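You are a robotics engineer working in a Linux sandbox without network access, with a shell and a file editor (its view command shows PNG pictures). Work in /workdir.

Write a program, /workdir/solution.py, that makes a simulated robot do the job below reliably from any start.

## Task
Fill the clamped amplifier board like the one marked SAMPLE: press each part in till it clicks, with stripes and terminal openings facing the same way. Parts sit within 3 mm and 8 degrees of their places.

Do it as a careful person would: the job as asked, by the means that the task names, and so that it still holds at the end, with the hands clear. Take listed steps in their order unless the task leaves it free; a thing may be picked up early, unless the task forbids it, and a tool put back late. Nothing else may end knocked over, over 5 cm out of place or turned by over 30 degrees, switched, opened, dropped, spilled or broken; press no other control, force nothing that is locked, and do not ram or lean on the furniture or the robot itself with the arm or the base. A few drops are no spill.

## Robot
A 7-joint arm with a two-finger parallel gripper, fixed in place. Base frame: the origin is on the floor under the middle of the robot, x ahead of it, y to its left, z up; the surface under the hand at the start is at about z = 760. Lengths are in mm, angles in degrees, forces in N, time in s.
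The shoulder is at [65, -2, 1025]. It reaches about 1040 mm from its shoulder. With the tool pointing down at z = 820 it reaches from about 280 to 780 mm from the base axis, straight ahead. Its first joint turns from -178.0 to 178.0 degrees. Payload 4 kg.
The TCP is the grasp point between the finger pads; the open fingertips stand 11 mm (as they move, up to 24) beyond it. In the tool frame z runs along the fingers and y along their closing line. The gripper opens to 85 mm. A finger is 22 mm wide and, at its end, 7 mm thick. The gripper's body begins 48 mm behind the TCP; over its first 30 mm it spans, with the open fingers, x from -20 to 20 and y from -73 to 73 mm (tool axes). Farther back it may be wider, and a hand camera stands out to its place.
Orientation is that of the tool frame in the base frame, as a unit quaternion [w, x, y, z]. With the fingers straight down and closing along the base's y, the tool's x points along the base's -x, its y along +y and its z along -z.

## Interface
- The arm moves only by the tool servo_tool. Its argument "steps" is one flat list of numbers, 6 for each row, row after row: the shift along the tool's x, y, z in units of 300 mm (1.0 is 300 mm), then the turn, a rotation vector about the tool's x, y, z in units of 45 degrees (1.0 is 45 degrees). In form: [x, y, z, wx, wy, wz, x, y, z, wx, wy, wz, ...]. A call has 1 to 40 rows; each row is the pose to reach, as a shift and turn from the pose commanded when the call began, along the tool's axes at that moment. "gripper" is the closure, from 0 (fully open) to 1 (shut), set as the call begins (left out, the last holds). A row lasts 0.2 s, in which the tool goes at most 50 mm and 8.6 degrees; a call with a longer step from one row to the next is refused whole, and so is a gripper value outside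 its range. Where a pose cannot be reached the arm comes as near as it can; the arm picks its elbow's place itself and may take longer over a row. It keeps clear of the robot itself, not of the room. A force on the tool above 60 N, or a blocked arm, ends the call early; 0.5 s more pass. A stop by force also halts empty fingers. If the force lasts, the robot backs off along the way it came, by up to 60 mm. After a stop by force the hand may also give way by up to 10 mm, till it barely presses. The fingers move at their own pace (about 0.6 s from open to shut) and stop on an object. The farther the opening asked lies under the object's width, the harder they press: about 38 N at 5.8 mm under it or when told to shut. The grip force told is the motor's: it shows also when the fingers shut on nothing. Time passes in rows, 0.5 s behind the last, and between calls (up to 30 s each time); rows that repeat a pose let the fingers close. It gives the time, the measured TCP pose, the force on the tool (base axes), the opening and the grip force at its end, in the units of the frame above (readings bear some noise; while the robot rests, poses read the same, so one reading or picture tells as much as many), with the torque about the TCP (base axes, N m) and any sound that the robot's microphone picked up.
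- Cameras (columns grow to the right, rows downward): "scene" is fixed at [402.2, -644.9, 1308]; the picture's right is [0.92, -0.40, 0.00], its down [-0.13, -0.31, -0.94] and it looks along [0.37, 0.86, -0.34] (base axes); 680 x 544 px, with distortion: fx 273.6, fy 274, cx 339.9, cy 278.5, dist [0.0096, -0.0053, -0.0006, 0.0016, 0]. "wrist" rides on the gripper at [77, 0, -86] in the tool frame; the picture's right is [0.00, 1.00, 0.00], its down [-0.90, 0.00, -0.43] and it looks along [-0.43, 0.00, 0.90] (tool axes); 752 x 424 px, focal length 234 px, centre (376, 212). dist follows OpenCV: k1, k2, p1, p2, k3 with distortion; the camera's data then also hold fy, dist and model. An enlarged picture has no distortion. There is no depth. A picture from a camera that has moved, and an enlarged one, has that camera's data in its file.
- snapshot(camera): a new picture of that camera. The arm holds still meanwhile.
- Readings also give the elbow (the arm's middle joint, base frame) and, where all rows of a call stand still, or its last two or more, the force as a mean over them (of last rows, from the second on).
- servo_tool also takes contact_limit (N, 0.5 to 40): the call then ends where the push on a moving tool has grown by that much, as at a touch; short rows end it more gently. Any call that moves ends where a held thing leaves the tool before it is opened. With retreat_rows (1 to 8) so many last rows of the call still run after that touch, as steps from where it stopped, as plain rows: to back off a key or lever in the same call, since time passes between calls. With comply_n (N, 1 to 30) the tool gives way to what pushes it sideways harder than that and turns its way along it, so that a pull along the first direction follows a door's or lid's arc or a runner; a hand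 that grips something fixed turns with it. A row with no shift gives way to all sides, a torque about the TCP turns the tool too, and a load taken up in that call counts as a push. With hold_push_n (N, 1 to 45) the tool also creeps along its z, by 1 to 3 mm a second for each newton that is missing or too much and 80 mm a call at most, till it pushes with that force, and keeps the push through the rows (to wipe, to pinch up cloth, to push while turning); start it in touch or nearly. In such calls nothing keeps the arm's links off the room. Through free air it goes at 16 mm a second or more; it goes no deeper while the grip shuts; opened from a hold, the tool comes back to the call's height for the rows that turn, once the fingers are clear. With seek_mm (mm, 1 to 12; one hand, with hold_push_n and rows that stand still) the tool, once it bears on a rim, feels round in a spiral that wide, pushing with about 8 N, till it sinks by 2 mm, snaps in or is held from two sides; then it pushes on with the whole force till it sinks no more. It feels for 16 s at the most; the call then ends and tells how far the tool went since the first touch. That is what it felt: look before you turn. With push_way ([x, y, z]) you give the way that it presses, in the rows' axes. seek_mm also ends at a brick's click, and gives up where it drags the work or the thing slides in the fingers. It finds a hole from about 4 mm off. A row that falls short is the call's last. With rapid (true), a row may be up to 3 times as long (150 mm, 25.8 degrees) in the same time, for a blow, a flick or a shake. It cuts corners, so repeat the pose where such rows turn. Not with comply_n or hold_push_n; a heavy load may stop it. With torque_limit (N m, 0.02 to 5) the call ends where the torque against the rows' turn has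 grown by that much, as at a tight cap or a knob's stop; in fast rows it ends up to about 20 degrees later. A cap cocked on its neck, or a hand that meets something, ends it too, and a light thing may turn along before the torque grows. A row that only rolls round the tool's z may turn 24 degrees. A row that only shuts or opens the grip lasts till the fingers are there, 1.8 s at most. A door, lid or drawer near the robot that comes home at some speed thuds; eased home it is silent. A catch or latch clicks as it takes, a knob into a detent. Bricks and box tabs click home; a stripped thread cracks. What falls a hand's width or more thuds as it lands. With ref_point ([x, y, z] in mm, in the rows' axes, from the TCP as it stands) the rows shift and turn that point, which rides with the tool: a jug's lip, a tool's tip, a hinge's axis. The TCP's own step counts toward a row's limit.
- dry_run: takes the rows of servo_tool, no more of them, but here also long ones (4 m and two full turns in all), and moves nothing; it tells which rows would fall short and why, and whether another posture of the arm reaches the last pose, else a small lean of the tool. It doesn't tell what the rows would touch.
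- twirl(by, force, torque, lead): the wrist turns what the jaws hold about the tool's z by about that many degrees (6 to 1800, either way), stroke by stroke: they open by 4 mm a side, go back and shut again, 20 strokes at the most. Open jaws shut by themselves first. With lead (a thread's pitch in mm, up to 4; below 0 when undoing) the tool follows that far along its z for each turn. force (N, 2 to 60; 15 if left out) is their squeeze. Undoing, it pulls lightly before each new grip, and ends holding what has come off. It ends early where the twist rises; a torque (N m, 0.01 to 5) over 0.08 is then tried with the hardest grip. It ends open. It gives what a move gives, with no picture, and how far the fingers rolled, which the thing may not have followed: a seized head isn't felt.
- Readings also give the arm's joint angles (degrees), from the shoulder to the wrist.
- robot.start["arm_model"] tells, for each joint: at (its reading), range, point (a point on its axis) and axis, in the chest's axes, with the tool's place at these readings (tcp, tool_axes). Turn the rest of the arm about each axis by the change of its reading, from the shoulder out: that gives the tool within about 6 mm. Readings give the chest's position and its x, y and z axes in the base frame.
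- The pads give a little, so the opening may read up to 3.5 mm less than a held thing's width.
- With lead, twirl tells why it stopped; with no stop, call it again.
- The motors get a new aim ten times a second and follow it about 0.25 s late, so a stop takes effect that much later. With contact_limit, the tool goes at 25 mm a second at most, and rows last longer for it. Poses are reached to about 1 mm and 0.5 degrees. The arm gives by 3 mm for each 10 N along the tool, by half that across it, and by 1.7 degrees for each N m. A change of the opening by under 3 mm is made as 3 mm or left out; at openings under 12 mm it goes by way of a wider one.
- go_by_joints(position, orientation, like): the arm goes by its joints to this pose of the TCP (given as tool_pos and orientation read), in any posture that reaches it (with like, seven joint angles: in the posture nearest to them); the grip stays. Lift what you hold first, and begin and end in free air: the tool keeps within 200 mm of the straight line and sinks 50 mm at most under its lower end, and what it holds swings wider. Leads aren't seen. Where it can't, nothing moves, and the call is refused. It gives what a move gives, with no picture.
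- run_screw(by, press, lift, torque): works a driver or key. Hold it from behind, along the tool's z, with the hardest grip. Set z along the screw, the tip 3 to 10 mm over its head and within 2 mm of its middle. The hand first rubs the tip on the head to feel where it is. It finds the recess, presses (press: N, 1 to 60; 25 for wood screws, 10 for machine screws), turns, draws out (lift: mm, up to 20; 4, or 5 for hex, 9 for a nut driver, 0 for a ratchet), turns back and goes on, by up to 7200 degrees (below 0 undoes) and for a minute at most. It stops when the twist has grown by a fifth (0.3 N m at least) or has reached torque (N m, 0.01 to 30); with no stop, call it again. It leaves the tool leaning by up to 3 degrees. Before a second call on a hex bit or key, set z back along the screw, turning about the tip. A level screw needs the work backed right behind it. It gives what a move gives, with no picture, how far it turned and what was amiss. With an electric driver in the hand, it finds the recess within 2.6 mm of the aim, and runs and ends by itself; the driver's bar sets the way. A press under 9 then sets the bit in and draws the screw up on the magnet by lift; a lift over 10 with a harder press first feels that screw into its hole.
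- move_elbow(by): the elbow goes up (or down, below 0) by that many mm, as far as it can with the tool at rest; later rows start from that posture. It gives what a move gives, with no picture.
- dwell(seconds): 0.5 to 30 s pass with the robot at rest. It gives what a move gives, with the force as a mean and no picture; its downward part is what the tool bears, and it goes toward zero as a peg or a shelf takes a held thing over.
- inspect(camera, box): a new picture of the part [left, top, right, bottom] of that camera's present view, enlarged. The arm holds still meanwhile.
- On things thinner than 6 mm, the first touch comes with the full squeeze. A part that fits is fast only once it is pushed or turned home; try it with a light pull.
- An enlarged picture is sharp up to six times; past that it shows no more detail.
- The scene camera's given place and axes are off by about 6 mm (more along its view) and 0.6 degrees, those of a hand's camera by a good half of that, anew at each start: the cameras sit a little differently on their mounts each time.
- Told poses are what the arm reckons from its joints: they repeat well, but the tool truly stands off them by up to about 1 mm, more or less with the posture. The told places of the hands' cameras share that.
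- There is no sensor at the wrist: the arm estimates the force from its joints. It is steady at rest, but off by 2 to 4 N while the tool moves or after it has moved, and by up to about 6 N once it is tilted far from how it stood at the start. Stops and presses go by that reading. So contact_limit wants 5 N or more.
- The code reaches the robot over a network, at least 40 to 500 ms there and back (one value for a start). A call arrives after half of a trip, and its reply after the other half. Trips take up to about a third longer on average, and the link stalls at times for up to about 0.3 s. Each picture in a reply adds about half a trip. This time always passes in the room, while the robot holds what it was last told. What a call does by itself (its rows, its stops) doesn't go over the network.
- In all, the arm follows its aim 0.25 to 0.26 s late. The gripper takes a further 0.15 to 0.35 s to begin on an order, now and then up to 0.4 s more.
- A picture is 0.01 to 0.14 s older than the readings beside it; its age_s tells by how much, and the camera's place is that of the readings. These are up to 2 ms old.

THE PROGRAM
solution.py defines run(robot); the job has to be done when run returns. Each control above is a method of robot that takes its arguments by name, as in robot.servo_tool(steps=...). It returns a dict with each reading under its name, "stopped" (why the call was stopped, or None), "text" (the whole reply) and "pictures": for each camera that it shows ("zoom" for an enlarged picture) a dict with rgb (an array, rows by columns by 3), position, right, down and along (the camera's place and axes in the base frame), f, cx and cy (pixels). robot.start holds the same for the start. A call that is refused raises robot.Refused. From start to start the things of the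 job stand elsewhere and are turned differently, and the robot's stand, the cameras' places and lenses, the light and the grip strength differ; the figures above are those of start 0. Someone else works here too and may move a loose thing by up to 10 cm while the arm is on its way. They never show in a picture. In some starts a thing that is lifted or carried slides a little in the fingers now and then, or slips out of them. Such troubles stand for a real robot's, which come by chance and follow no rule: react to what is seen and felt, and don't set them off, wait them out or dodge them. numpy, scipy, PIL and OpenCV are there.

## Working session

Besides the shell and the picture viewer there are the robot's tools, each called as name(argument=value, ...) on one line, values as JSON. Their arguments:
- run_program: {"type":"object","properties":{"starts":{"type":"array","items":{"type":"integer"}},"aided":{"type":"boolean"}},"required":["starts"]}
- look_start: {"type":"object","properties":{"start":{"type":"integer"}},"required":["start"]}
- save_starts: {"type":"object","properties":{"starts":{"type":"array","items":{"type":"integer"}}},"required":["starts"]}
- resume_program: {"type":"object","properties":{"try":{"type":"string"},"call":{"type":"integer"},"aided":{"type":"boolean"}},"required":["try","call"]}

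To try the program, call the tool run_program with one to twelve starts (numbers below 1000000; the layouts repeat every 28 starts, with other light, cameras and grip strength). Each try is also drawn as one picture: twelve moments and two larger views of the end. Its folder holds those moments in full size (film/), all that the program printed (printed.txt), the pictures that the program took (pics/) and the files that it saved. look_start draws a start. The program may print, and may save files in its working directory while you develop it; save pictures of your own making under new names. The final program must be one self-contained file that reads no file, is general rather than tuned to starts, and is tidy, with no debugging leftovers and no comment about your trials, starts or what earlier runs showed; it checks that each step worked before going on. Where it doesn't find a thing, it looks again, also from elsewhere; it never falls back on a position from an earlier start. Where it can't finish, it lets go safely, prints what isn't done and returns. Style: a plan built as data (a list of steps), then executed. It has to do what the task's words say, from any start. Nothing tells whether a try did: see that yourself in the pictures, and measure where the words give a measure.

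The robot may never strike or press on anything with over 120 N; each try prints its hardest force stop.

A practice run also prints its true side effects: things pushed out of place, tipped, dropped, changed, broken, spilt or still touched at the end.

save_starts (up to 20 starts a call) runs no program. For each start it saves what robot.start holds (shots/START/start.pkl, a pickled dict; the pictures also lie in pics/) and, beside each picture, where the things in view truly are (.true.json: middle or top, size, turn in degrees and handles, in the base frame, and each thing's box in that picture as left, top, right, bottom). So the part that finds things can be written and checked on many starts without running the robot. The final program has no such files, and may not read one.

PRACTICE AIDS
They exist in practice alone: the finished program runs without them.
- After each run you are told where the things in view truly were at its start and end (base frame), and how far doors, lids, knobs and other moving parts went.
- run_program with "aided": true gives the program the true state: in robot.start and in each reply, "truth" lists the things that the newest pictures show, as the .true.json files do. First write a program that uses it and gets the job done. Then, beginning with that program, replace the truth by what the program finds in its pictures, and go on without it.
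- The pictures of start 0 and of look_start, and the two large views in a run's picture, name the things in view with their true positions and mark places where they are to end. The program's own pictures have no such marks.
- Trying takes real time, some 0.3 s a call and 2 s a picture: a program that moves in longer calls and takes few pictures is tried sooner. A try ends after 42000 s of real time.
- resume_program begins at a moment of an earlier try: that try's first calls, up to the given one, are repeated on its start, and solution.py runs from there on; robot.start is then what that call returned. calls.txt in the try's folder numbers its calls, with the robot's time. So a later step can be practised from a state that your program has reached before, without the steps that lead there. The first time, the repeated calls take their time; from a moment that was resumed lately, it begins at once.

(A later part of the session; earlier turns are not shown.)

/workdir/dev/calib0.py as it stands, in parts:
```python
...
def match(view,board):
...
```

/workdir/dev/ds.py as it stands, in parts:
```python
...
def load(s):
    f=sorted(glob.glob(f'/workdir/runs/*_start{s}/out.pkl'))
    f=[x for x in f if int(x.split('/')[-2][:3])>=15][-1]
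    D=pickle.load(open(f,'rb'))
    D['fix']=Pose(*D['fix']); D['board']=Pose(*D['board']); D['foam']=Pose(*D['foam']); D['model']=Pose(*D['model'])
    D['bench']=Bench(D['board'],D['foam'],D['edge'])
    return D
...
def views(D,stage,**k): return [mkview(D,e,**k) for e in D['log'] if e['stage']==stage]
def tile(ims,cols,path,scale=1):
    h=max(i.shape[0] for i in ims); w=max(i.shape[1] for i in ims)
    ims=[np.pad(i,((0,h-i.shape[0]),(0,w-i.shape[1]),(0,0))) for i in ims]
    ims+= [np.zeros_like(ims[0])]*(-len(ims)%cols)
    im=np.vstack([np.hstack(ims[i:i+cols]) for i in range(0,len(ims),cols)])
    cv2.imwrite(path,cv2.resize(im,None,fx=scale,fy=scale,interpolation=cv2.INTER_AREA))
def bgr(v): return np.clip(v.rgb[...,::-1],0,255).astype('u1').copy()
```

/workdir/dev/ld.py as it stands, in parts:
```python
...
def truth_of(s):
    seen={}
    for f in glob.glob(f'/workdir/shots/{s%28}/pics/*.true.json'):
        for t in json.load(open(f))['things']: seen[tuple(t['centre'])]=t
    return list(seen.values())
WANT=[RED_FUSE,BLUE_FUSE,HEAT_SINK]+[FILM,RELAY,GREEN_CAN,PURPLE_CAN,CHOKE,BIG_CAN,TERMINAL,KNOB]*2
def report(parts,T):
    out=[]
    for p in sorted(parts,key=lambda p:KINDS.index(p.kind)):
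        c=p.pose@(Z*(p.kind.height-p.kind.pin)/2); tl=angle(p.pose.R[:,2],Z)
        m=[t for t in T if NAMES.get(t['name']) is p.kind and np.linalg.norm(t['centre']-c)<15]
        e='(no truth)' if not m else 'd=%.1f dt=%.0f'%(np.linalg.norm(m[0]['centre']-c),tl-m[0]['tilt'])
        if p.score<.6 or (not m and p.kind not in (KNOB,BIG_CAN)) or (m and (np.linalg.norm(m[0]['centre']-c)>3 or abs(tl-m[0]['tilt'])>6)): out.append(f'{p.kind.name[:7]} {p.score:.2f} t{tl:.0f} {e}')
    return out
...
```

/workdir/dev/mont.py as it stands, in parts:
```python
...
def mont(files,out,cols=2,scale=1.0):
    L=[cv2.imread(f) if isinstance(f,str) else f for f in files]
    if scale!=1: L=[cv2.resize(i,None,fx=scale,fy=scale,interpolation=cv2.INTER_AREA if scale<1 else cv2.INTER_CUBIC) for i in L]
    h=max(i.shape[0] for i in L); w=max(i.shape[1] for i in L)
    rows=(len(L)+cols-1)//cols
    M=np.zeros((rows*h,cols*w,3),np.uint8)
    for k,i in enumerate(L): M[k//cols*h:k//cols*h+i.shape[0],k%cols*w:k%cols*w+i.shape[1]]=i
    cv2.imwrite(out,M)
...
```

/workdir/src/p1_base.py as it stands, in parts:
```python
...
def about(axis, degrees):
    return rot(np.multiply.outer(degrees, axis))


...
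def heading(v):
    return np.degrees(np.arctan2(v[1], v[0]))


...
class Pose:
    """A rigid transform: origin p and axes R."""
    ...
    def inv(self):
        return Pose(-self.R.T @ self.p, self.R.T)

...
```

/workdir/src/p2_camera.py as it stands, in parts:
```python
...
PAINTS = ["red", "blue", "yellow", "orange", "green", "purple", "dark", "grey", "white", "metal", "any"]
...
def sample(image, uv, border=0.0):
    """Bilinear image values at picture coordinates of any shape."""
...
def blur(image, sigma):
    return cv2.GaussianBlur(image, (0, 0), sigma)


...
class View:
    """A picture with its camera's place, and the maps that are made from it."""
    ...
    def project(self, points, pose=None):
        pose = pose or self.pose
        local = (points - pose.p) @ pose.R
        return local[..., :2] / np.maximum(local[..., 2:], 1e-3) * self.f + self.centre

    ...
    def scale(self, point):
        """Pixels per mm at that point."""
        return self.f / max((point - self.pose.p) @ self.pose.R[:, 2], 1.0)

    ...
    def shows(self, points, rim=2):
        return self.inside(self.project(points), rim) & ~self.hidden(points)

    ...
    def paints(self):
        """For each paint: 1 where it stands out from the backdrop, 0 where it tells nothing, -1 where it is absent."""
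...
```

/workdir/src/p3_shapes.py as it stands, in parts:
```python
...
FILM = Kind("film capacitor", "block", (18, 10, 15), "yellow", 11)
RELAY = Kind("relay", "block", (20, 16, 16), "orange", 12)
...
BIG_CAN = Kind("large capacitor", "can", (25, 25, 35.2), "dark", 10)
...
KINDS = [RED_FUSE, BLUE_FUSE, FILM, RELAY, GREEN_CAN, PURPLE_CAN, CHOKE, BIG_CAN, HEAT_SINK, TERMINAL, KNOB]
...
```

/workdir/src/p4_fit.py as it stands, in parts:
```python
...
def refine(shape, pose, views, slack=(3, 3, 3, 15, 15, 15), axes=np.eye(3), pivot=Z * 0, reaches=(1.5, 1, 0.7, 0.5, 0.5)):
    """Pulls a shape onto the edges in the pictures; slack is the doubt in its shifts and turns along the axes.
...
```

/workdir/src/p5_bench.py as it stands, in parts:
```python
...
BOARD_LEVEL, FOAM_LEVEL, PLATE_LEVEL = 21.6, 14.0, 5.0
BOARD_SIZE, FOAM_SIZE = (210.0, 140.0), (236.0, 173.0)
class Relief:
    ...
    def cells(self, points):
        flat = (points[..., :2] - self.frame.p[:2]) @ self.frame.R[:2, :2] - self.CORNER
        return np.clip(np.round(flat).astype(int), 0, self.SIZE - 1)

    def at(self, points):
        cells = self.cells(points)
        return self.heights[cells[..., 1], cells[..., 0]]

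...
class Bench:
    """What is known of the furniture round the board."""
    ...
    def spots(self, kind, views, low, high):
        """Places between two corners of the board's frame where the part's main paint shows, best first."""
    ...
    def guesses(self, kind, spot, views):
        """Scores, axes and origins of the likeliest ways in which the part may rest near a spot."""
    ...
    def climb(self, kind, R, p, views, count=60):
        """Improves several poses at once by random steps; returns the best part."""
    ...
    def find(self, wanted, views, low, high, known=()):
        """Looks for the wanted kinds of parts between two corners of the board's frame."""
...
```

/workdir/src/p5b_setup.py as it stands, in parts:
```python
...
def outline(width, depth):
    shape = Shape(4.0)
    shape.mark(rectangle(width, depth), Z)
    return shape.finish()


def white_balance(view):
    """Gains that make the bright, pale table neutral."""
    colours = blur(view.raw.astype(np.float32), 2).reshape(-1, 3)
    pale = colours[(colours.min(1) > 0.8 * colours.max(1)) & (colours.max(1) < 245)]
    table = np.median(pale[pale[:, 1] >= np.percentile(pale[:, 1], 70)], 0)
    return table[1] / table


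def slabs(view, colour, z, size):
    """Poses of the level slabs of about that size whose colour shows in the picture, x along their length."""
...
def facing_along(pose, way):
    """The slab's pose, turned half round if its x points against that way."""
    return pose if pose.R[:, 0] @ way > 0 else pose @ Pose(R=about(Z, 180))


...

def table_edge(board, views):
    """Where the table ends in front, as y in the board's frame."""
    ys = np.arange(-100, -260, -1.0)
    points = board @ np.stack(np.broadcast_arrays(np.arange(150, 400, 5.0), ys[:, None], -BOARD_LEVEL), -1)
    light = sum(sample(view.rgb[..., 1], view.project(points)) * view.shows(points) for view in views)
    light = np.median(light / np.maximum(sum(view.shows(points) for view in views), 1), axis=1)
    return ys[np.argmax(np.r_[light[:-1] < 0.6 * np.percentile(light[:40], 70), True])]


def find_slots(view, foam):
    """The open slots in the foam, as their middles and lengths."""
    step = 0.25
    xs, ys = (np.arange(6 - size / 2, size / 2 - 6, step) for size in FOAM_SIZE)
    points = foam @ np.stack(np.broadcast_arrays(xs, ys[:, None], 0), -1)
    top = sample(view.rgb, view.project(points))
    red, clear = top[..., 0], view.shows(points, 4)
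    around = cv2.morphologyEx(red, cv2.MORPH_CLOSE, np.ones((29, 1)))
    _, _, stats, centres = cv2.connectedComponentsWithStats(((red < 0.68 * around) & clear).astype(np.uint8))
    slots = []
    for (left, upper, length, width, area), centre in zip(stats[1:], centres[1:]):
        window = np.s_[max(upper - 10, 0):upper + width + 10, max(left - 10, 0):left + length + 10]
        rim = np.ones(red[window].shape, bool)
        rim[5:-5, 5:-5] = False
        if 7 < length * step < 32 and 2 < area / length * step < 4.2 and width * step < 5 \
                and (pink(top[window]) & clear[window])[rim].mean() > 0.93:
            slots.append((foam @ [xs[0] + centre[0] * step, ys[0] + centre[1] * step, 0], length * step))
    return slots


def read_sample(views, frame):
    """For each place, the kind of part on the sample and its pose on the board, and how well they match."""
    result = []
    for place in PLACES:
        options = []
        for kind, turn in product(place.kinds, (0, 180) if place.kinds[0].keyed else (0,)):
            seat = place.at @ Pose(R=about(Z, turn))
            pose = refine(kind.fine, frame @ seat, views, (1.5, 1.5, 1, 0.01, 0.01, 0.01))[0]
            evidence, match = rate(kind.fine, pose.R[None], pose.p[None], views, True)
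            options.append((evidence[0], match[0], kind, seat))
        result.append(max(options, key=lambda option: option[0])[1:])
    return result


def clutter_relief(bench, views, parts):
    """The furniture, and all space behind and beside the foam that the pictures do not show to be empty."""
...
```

View /tmp/o.png

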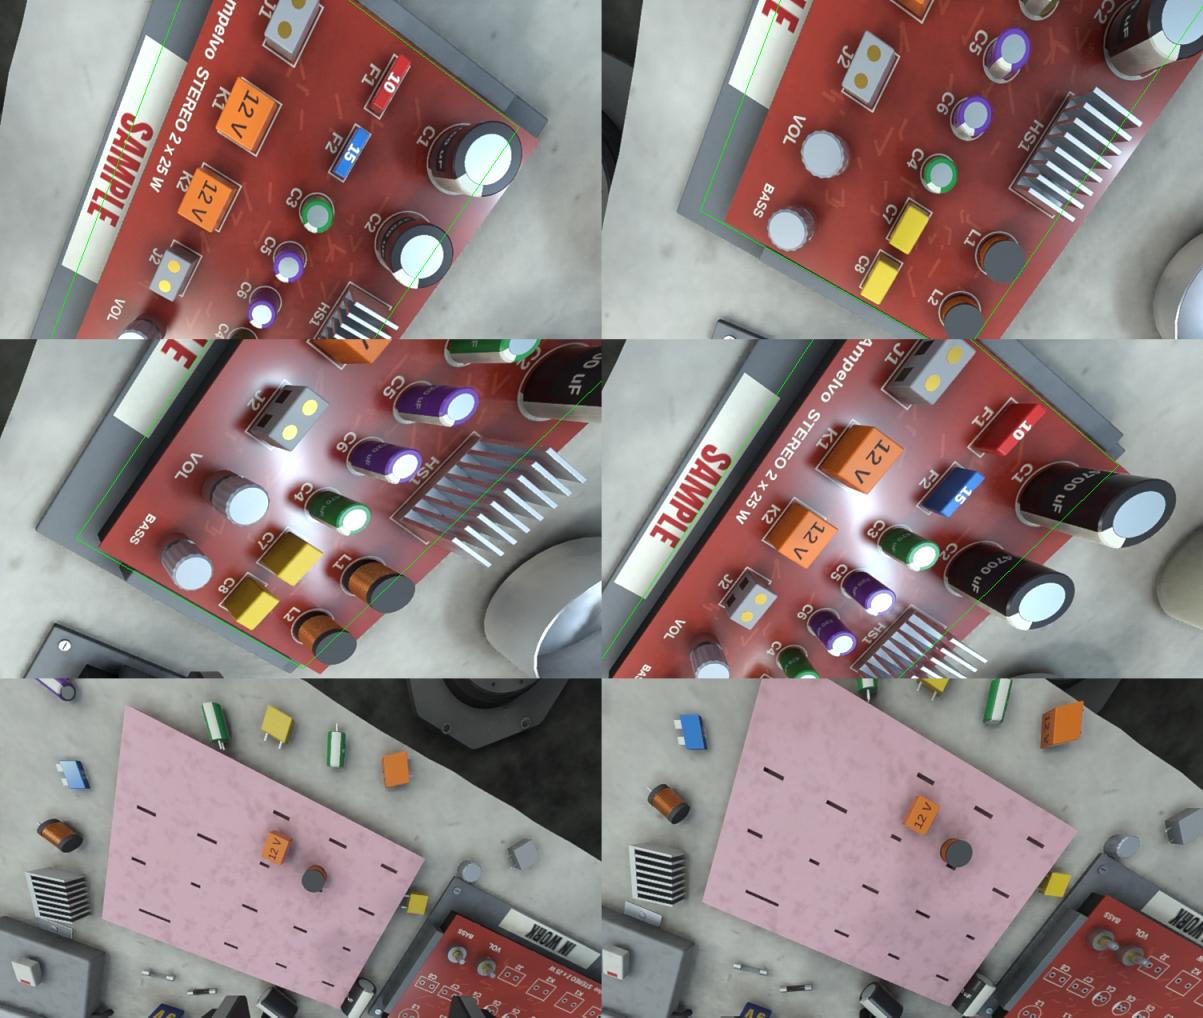

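```bash
cd /workdir && python - <<'E'
import re
s=open('src/p5b_setup.py').read()
a=s.index('def table_edge'); b=s.index('def find_slots')
s=s[:a]+'''def table_edge(board, views):
    """Where the table ends in front, as y in the board's frame."""
    ys = np.arange(-115, -260, -1.0)
    points = board @ np.stack(np.broadcast_arrays(np.arange(150, 400, 5.0), ys[:, None], -BOARD_LEVEL), -1)
    light = np.max([sample(view.rgb[..., 1], view.project(points)) * view.shows(points) for view in views], 0)
    light = np.median(light, axis=1)
    return ys[np.argmax(np.r_[light[:-1] < 0.6 * np.percentile(light[:25], 70), True])]


'''+s[b:]
a=s.index('def read_sample')
s=s[:a]+'''def locate_sample(views, rough):
    """The sample's pose, from where its relays and film capacitors show and then from its outline."""
    marks = [(place.at.p + kind.height * Z, PAINTS.index(kind.paint))
             for place in PLACES for kind in place.kinds if kind in (RELAY, FILM)]
    turns = np.add.outer((0, 180), np.arange(-6, 7, 2)).ravel()
    shifts = (np.indices((41, 41)).reshape(2, -1).T * 2.0 - 40) @ np.eye(2, 3)
    votes = 0
    for view, (mark, paint) in product(views, marks):
        points = rough @ (shifts[:, None] + about(Z, turns) @ mark)
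        votes = votes + sample(blur(view.paints[..., paint].clip(0, 1), 4 * view.zoom), view.project(points))
    shift, turn = np.unravel_index(votes.argmax(), votes.shape)
    pose = rough @ Pose(shifts[shift], about(Z, turns[turn]))
    return refine(outline(*BOARD_SIZE), pose, views, (5, 5, 0.01, 0.01, 0.01, 3), reaches=(5, 3, 1.5, 1))[0]


'''+s[a:]
s=s.replace('''    """For each place, the kind of part on the sample and its pose on the board, and how well they match."""''','''    """For each place: how well the best kind of part matches the sample, that kind, and its seat on the board."""''')
open('src/p5b_setup.py','w').write(s)
E
cat > /tmp/a.py <<'E'
exec(open('/workdir/dev/ds.py').read())
for s in (6,20):
    D=load(s); D['bench']=Bench(D['board'],D['foam'],-300)
    D['edge']=table_edge(D['board'],views(D,'bench')[-2:]); D['bench']=B=Bench(D['board'],D['foam'],D['edge'])
    V=views(D,'sample'); t=time.time(); m=locate_sample(V,D['model']); S=read_sample(V,m)
    print(D['edge'],D['board'].inv()@m.p,heading(m.R[:,0]),' '.join(k.name[0]+('-' if s.R[0,0]<0 else '')+'%.2f'%m for m,k,s in S),time.time()-t)
    V=views(D,'survey'); t=time.time()
    P=B.find(WANT,V,(60,D['edge']),(540,200)); print(len(P),report(P,truth_of(s)),time.time()-t)
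    t=time.time(); C=clutter_relief(B,V+views(D,'bench')+views(D,'sample'),P); print(time.time()-t)
    im=cv2.applyColorMap(np.clip((C.heights-B.table)*4,0,255).astype('u1'),cv2.COLORMAP_TURBO)
    for p in P: cv2.fillConvexPoly(im,cv2.convexHull(C.cells(p.pose@p.kind.hull).astype(np.int32)),(255,255,255))
    cv2.imwrite(f'/tmp/c{s}.png',im[::-1][50:700,130:1200])
    print([(tuple((B.foam.inv()@p)[:2].round(1)),l) for p,l in find_slots(views(D,'slots')[0],B.foam)])
    print(np.array([e['joints'] for e in D['log']]).round(0)[:,2])
    pickle.dump([(KINDS.index(p.kind),p.pose.p,p.pose.R,p.score) for p in P],open(f'/tmp/parts{s}.pkl','wb'))
mont(['/tmp/c6.png','/tmp/c20.png'],'/tmp/o.png',1,0.8)
E
python /tmp/a.py | sed 's/np.float64//g'; cat dev/ph5.py dev/ph3.py
```

```text
-162.0 [-271.06  -23.05   -0.  ] -50.16751511506156 l0.55 l0.64 h0.58 c0.63 c0.62 r0.64 b0.59 g0.65 p0.70 p0.65 g0.54 f0.70 f0.68 t0.46 r0.70 r0.83 t0.50 k0.82 k0.72 1.4663150310516357
19 ['red fus 0.59 t90 d=1.3 dt=0', 'large c 0.47 t90 (no truth)'] 15.942904472351074
3.139308214187622
[(((-94.0), (-66.0)), (15.25)), (((-47.3), (-66.0)), (15.0)), (((0.4), (-65.9)), (13.0)), (((0.4), (-24.3)), (8.0)), (((47.9), (-24.3)), (15.5)), (((94.6), (-24.3)), (14.0)), (((-47.4), (17.3)), (13.0)), (((0.3), (17.3)), (14.25)), (((47.9), (17.3)), (8.0)), (((94.6), (17.4)), (11.25)), (((5.2), (61.0)), (13.25)), (((74.5), (61.0)), (27.5))]
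[-65. -59. -46. -40. -18.   1. -21.  -3.  -3.  -1. -54. -56. -58. -57. -67. -66. -66. -64. -55. -59. -59. -60. -54. -52. -51. -53. -56.]
-161.0 [-280.04  -14.99    0.  ] -92.81649279151614 l0.46 l0.55 h0.62 c0.74 c0.65 r0.60 b0.54 g0.51 p0.61 p0.63 g0.61 f0.80 f0.81 t0.21 r0.72 r0.71 t0.57 k0.86 k0.71 1.080388069152832
19 ['red fus 0.58 t97 (no truth)', 'green c 0.60 t90 d=0.8 dt=-0', 'green c 0.58 t91 d=1.0 dt=1', 'large c 0.58 t0 (no truth)'] 12.700391292572021
3.258690595626831
[(((-94.2), (-65.8)), (15.25)), (((-47.5), (-65.8)), (15.0)), (((0.1), (-65.7)), (13.25)), (((-94.3), (-24.1)), (15.5)), (((-47.6), (-24.1)), (8.0)), (((47.7), (-24.0)), (15.5)), (((94.3), (-24.0)), (14.0)), (((-94.4), (17.6)), (8.0)), (((-47.6), (17.6)), (13.0)), (((-0.0), (17.7)), (14.25)), (((94.4), (17.7)), (11.0)), (((74.7), (61.5)), (27.25))]
[ -6. -29.  20. -15. -31.  19.  36.  17.  32.  33.  32. -24. -21. -22. -22. -25. -24. -24. -23. -10. -11. -12. -12. -11. -11.  -6.  -7.  -8.]
def run(robot):
    st=dict(pickle.load(open('/workdir/shots/5/start.pkl','rb'))); st.update(robot.start); robot.start=st
    t=T(robot); a=t.a; t.fix=Pose().nudged(np.array([0.72,1.2,6.37,0.19,0.38,-0.17])); t.board=b=Pose([486,435.36,782.59],about(Z,-45.024)); t.yb=45
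    KEYS=set(a.reply)|{'mean force'}
    def say(tag): print(tag,a.reply['time_s'],b.inv()@a.pose.p,'err',b.R.T@(a.aim.p-a.pose.p),'F',b.R.T@a.force,a.opening,{k:a.reply[k] for k in a.reply if k not in KEYS})
    def raw(rows,**k): a.note(robot.servo_tool(steps=[v for r in rows for v in (0,0,r/300,0,0,0)],**k))
    kind=FILM; place=(64,3)
    rel=Pose([0,0,27.9],tool_axes(0)).inv()
    t.go(a.aim.shifted(Z*40))
    goal=b@Pose([*place,0],about(Z,180))@rel.inv()
    g=goal.shifted(b.R@[1.2,1.5,0])
    t.go(g.shifted(Z*50),g.shifted(Z*25)); a.run([g.shifted(Z*k) for k in (20,15,12,10,9,8.5,8,8)])
    a.run([g.shifted(Z*k) for k in (7,6,5,4,3,2,1.5)],contact_limit=5); say('touch')
    raw([0,0],hold_push_n=25,seek_mm=3); say('seek'); print(a.reply['stopped'])
    raw([0,0]); say('still')
    raw([-2,-2]); say('up 2')
    raw([-2,-2]); say('up 2')
    raw([0],gripper=.77); say('open')
    raw([0,0]); say('still')
    raw([-10,-10]); say('up 10')
    raw([-10,-10]); say('up 10')
    raw([-15,-30]); say('up 30')
    raw([0,0]); say('still')
    t.a.aim=t.a.pose
    # tracking scatter for different approach styles
    rng=np.random.default_rng(0)
    for name,hs in (('quick',(15,8)),('2x',(15,8,8)),('4x',(15,8,8,8,8)),('8x',(15,8,8,8,8,8,8,8,8)),('slow',(20,15,12,10,9,8.5,8,8))):
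        E=[]
        for i in range(6):
            g=b@Pose([rng.uniform(-90,90),rng.uniform(-40,40),90],tool_axes(rng.choice([0,180])))
            a.run(a.way([g.shifted(Z*30)])+[g.shifted(Z*k) for k in hs]); v=t.shot(g.p,30); E.append(b.R.T@(v.tool.p-g.p)-[0,0,8])
        print(name,np.mean(E,0),np.std(E,0))
def run(robot):
    st=dict(pickle.load(open('/workdir/shots/5/start.pkl','rb'))); st.update(robot.start); robot.start=st
    t=T(robot); a=t.a; t.fix=Pose().nudged(np.array([0.72,1.2,6.37,0.19,0.38,-0.17])); t.board=b=Pose([486,435.36,782.59],about(Z,-45.024)); t.yb=45
    KEYS=set(a.reply)
    def say(tag): print(tag,b.inv()@a.pose.p,'err',b.R.T@(a.aim.p-a.pose.p),rotvec(a.aim.R@a.pose.R.T),'F',a.force,'op',a.opening,(a.reply['stopped'] or '')[:30],{k:a.reply[k] for k in a.reply if k not in KEYS})
    kind=FILM; place=(64,3)
    rel=Pose([0,0,27.9],tool_axes(0)).inv()
    t.go(a.aim.shifted(Z*40))
    goal=b@Pose([*place,0],about(Z,180))@rel.inv()
    t.go(goal.shifted(Z*50)); say('over')
    v=t.shot(a.pose@rel@kind.middle,22); q,sh=refine(kind.fine,v.tool@rel,[v],slack=(1,1,1,2,2,2)); print('in hand',(v.tool.inv()@q).p-rel.p,rotvec((v.tool.inv()@q).R@rel.R.T),sh)
    rel=v.tool.inv()@q
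    goal=b@Pose([*place,0],about(Z,180))@rel.inv(); print('goal',b.inv()@goal.p)
    h=goal.shifted(Z*9); t.go(h,step=15)
    for i in range(5):
        say('hover'); v=t.shot(b@[*place,5],30); e=h.p-v.tool.p; er=rotvec(h.R@v.tool.R.T)
        uv,j=match(v,b); d=(b.inv()@v.ground(uv,b.p[2]))-HOLES[j]
        print('   cam err',b.R.T@e,er,'holes',len(j),np.median(d,0))
        if i==0: a.run([a.aim]*3)
        else: a.run([a.aim.nudged(np.r_[e,er])]*2)
    s=a.aim
    a.run([s.shifted(-Z*k) for k in np.arange(1,14,1.)],contact_limit=6); say('touch'); t.shot(b@[*place,5],25)
    for n in (8,14,20,30,42):
        a.run([a.aim]*8,hold_push_n=n); say(f'push {n}'); a.aim=a.pose
        if 'click' in a.reply['text']: print(a.reply['text']); break
    t.grip(20); say('open'); t.go(a.pose.shifted(Z*60),step=15)
    t.measure(kind,b@Pose([*place,0]))
```

View /tmp/o.png

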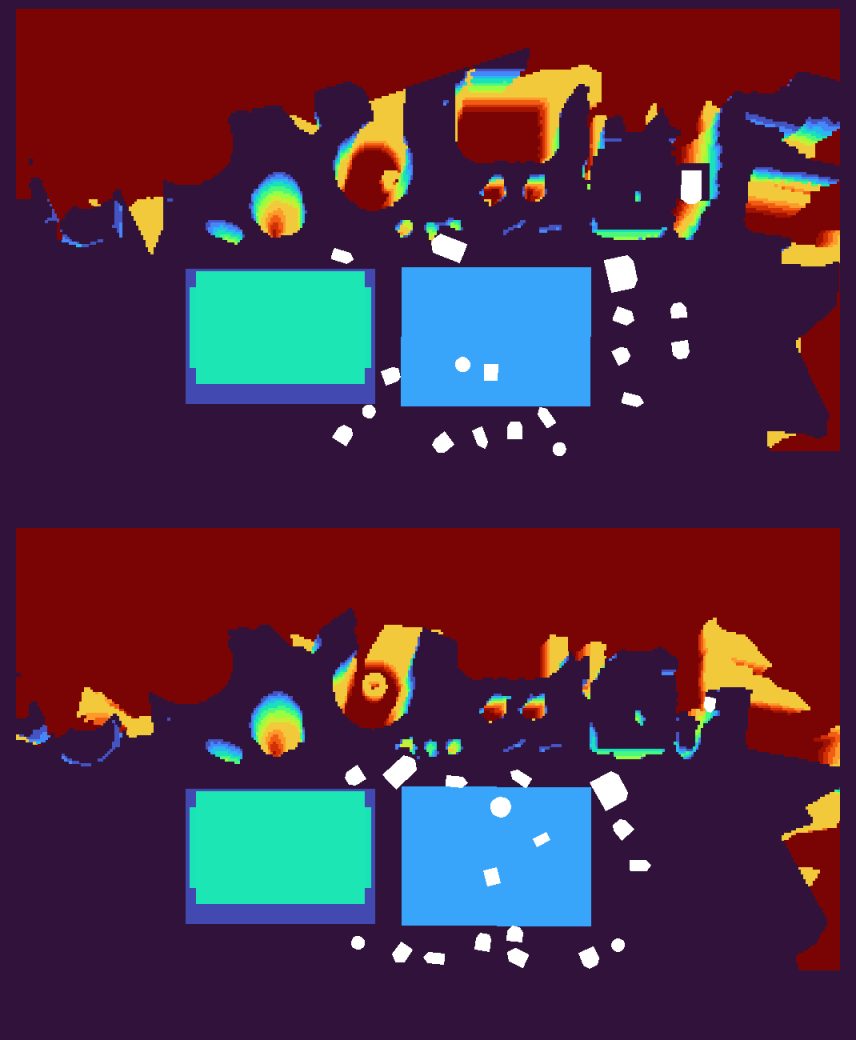

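```bash
cd /workdir && python - <<'E'
import json,glob
for f in sorted(glob.glob('shots/6/pics/*.true.json')):
    d=json.load(open(f)); print(f,d.keys(),[t['name'] for t in d['things']][-4:]); 
print(d['things'][0])
E
cat > /tmp/a.py <<'E'
exec(open('/workdir/dev/ds.py').read())
D=load(6); D['edge']=-162; D['bench']=B=Bench(D['board'],D['foam'],D['edge'])
V=views(D,'survey'); ims=[]
for v in V[8:12]+[V[7]]:
    im=bgr(v); ims.append(im)
v=V[11]; im=bgr(v); im[v.bare]=im[v.bare]//2+np.array([0,100,0],'u1'); ims.append(im)
tile(ims,2,'/tmp/o.png',0.85)
E
python /tmp/a.py
```

```text
shots/6/pics/000_scene.true.json dict_keys(['time_s', 'things']) ['slim purple capacitor', 'slim purple capacitor', 'heat sink', 'large black capacitor']
shots/6/pics/000_wrist.true.json dict_keys(['time_s', 'things']) ['slim purple capacitor', 'slim purple capacitor', 'heat sink', 'large black capacitor']
{'name': 'red plug fuse', 'centre': [747.0, 135.0, 763.0], 'size': [19.0, 5.0, 18.0], 'yaw': -39.0, 'tilt': 90, 'foot_top_z': [760.0, 765.0], 'box': [384, 269, 393, 277]}
```

View /tmp/o.png

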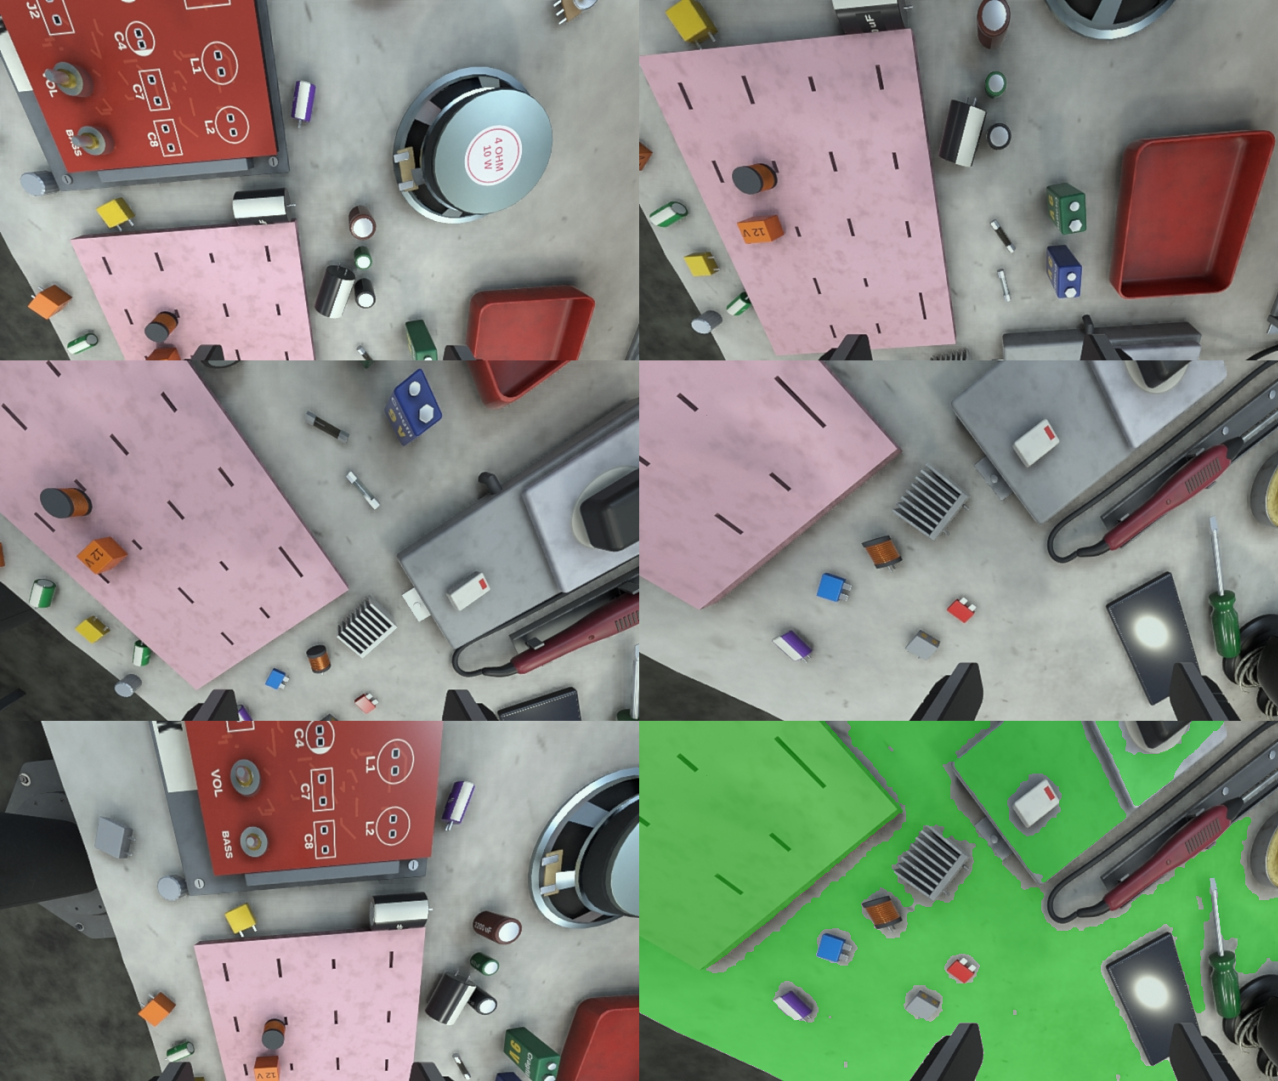

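```bash
cd /workdir && cat > /tmp/a.py <<'E'
exec(open('/workdir/dev/ds.py').read())
D=load(6); D['edge']=-162; D['bench']=B=Bench(D['board'],D['foam'],D['edge'])
V=views(D,'survey'); T=np.array([517,412,772.])
print(B.board.inv()@T, B.board.inv()@np.array([598,394,772.]))
kind=BIG_CAN
for sp in B.spots(kind,V,(60,-162),(540,200)):
    near=sorted((v for v in V if v.shows(sp,15)),key=lambda v:-v.scale(sp))[:5]
    if len(near)>1:
        g=B.guesses(kind,sp,near); p=B.climb(kind,g[1],g[2],near); print((B.board.inv()@sp).round(),len(near),g[0][0].round(1),round(p.score,2),(B.board.inv()@p.centre).round())
    else: print((B.board.inv()@sp).round(),len(near))
E
python /tmp/a.py
cat > /tmp/b.py <<'E'
exec(open('/workdir/dev/ds.py').read())
import matplotlib
E
cat > /tmp/b.py <<'E'
exec(open('/workdir/dev/ds.py').read())
A=[]
for s in range(28):
    st=pickle.load(open(f'/workdir/shots/{s}/start.pkl','rb'))
    pic=st['pictures']['wrist']; v=View(pic); v=View(pic,balance=white_balance(v))
    f=slabs(v,pink,774,FOAM_SIZE); b=slabs(v,crimson,781.6,BOARD_SIZE)
    if not f or not b: print(s,'none',len(f),len(b)); continue
    b=min(b,key=lambda p:np.linalg.norm(p.p-f[0].p)); f=facing_along(f[0],f[0].p-b.p)
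    P=np.array([f.inv()@np.array(t['centre']) for t in truth_of(s)])[:,:2]; A.append(P)
    print(s,P.min(0).round(),P.max(0).round())
E
python /tmp/b.py
```

```text
[139.12  55.61  -9.58] [209.11 100.18  -9.58]
[208.  90.  -5.] 5 133.2 0.78 [212.  99. -10.]
[104. 164.  -5.] 3 62.7 0.31 [107. 165.  -9.]
[382. 192.  -5.] 4 29.7 0.26 [378. 191.  -9.]
[510. 198.  -5.] 4 126.3 0.45 [504. 206.  -8.]
[510. 176.  -5.] 5 120.2 0.47 [514. 179.  -9.]
[140. 170.  -5.] 3 54.0 0.28 [140. 172.  -8.]
[ 80. 180.  -5.] 2 56.9 0.28 [ 86. 173.  -8.]
[156. 116.  -5.] 5 0.5 -0.02 [151. 124.  -4.]
[406. 112.  -5.] 5 -24.0 0.2 [406. 127. -10.]
[418.  68.  -5.] 5 87.0 0.25 [422.  69.  -7.]
[228. -46.   9.] 5 -83.8 -0.12 [224. -50.  12.]
[126.  48.  -5.] 4 42.4 0.74 [139.  53. -10.]
[254. 164.  -5.] 5 -22.1 -0.07 [263. 166.  -2.]
[146.  64.  -5.] 5 -27.1 0.71 [140.  53. -10.]
[146.  34.  -5.] 5 -27.9 0.69 [140.  52. -10.]
[78. 76. -5.] 2 -71.1 0.11 [78. 81. -9.]
[252. 198.  -5.] 4 -70.9 -0.01 [255. 181.  -1.]
[488. 122.  -5.] 5 -45.9 0.3 [502. 131.  -6.]
[312. 156.  -5.] 5 -47.6 -0.09 [316. 166.  -1.]
[296. 198.  -5.] 2 -44.6 0.01 [299. 193.  -4.]
[420.  18.  -5.] 5 -82.4 -0.1 [428.  13.  -4.]
[ 498. -162.   -5.] 4 -42.8 0.13 [ 498. -178.   -8.]
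[150. -54.  -5.] 5 -108.4 -0.13 [137. -55.  -1.]
[ 516. -162.   -5.] 3 -47.9 0.11 [ 518. -172.   -1.]
[294. 122.  -5.] 5 -128.6 -0.23 [277. 126.  -1.]
[108. -94.  -5.] 3 -64.8 -0.01 [104. -88.  -4.]
[ 382. -162.   -5.] 5 -51.5 0.15 [ 376. -170.  -10.]
[ 322. -104.   -5.] 5 -114.8 -0.06 [ 324. -111.   -9.]
[ 266. -162.   -5.] 5 -52.2 0.06 [ 260. -174.   -7.]
[ 288. -162.   -5.] 5 -61.6 0.1 [ 292. -174.   -5.]
0 none 0 2
1 none 0 2
2 [-175. -140.] [197. 105.]
3 [-174. -139.] [236. 103.]
4 [-139. -148.] [211.  99.]
5 [-198. -137.] [188. 107.]
6 [-194. -133.] [229. 100.]
7 [-260. -142.] [224. 163.]
8 [-236. -140.] [206. 105.]
9 [-178. -118.] [218. 121.]
10 [-209. -129.] [214.  99.]
11 [-190. -139.] [195. 135.]
12 [-225. -132.] [189. 123.]
13 [-156. -130.] [201. 107.]
14 [-218. -143.] [187. 117.]
15 [-277. -134.] [206. 111.]
16 [-180. -142.] [215. 104.]
17 [-173. -138.] [238. 116.]
18 [-255. -144.] [215. 105.]
19 none 1 0
20 [-257. -124.] [177. 110.]
21 [-202. -139.] [215. 113.]
22 [-161. -146.] [223. 111.]
23 [-167. -153.] [217.  98.]
24 none 1 0
25 [-221. -127.] [197. 150.]
26 [-278. -139.] [171. 149.]
27 [-210. -139.] [196. 105.]
```

```bash
cd /workdir && cat dev/ph2.py && tail -n 30 runs/014_start5/printed.txt | cut -c1-420 && tail -n 12 runs/011_start5/printed.txt | cut -c1-300
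```

```text
def run(robot):
    st=dict(pickle.load(open('/workdir/shots/5/start.pkl','rb'))); st.update(robot.start); robot.start=st
    t=T(robot); a=t.a; t.fix=Pose().nudged(np.array([0.72,1.2,6.37,0.19,0.38,-0.17])); t.board=b=Pose([486,435.36,782.59],about(Z,-45.024)); t.yb=45
    g=a.aim; p=b@Pose([265.61,0.73,-7.75],about(Z,-90.4)); rel=g.inv()@p
    def say(tag): print(tag,'dz %.1f'%(a.pose.p-g.p)[2],'err',a.aim.p-a.pose.p,rotvec(a.aim.R@a.pose.R.T),'F',a.force,'T',a.reply['torque'],'op',a.opening,a.reply['stopped'],[k for k in a.reply if k not in KEYS])
    KEYS=set(a.reply)
    def rocked(deg,lift=0):
        piv=p@[0,np.sign(-deg)*5,0]
        return (Pose(piv,about(p.R[:,0],deg))@Pose(-piv)@g).shifted(Z*lift)
    say('start')
    for deg in (4,8,12,16,20):
        a.run([rocked(deg-2,-1),rocked(deg,-1)]); say(f'rock {deg}')
    t.shot(p@FILM.middle,25)
    a.run([rocked(20,2),rocked(20,4)]); say('lift'); t.shot(p@FILM.middle,25)
    a.run([rocked(20,6),rocked(20,9)]); say('lift'); t.shot(p@FILM.middle,25)
touch 82.6 [65.09  5.78 33.31] err [0. 0. 0.] F [-0.71  0.14  1.8 ] 9.9 {'stopped in row 7': "the force on the tool changed by as much as was asked; the commanded pose now lies on the row's line, as far along as the tool got"}
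seek 88.8 [63.75  3.31 28.41] err [1.34 2.48 4.9 ] F [2.19 1.49 1.6 ] 9.9 {'the tool went since the first touch': [-2.8, -0.6, -5.0], 'heard': 'snap', 'stopped in row 2': 'it sank and bears again, or is held from two sides; the commanded pose is now the measured one'}
stopped in row 2: it sank and bears again, or is held from two sides; the commanded pose is now the measured one
still 89.8 [63.75  3.31 28.41] err [1.34 2.48 4.9 ] F [2.12 1.13 1.3 ] 9.9 {}
up 2 90.9 [63.75  3.31 28.41] err [1.34 2.48 4.9 ] F [ 2.05  1.63 -1.2 ] 9.9 {}
up 2 91.9 [63.75  3.31 28.41] err [1.34 2.48 4.9 ] F [ 1.98  2.12 -6.4 ] 9.9 {}
open 94.0 [63.61  3.45 28.71] err [1.48 2.33 4.6 ] F [1.91 0.92 1.1 ] 19.8 {}
still 95.0 [63.75  3.31 28.31] err [1.34 2.48 5.  ] F [1.91 0.92 1.1 ] 19.8 {}
up 10 96.0 [63.33  3.17 41.71] err [ 1.77  2.62 -8.4 ] F [ 0.07 -0.35  1.1 ] 19.8 {}
up 10 97.1 [63.68  3.66 51.41] err [  1.41   2.12 -18.1 ] F [0.07 0.21 0.4 ] 19.8 {}
up 30 98.1 [64.88  3.87 81.81] err [  0.21   1.91 -48.5 ] F [1.13 1.56 1.1 ] 19.8 {}
still 99.1 [64.39  4.09 81.61] err [  0.71   1.7  -48.3 ] F [1.2  1.63 1.3 ] 19.8 {}
quick [-0.44 -0.59  0.04] [0.32 0.29 0.22]
2x [-0.35 -0.49  0.11] [0.29 0.37 0.11]
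4x [-0.37 -0.39  0.18] [0.14 0.26 0.29]
8x [-0.36 -0.58  0.3 ] [0.26 0.2  0.16]
slow [-0.14 -0.42  0.39] [0.29 0.31 0.32]
start dz 0.0 err [0. 0. 0.] [0. 0. 0.] F [0.4 0.2 1.5] T [0.1, 0.1, 0.0] op 9.9 None []
rock 4 dz -0.1 err [-0.49  0.21 -0.67] [-0.41 -0.31  0.1 ] F [0.  0.1 3.1] T [0.2, 0.28, 0.0] op 9.9 None []
rock 8 dz -0.3 err [-0.08  0.02 -0.37] [-0.4  -0.72 -0.07] F [ 0.3 -0.2  3.4] T [0.43, 0.6, 0.01] op 9.9 None []
rock 12 dz -0.2 err [ 0.02  0.14 -0.52] [-0.63 -0.2  -0.04] F [ 1.8 -2.   2.3] T [0.64, 0.56, 0.08] op 10.3 None []
rock 16 dz 0.1 err [-0.37 -0.05 -1.  ] [-0.53 -0.45 -0.19] F [-0.7 -0.3  4.9] T [0.47, 0.37, 0.02] op 10.3 None []
rock 20 dz 0.5 err [-0.14 -0.55 -1.72] [-0.18 -0.14  0.17] F [-1.6  0.6  7.1] T [0.17, 0.49, -0.01] op 10.3 None []
lift dz 2.8 err [-0.24  0.85  0.98] [0.15 0.   0.15] F [-0.3  0.3  1.2] T [0.03, 0.08, -0.11] op 9.9 None []
lift dz 8.7 err [-0.04  0.35  0.08] [0.11 0.1  0.13] F [ 0.3 -0.2 -0.3] T [0.1, 0.17, -0.2] op 9.9 None []
```

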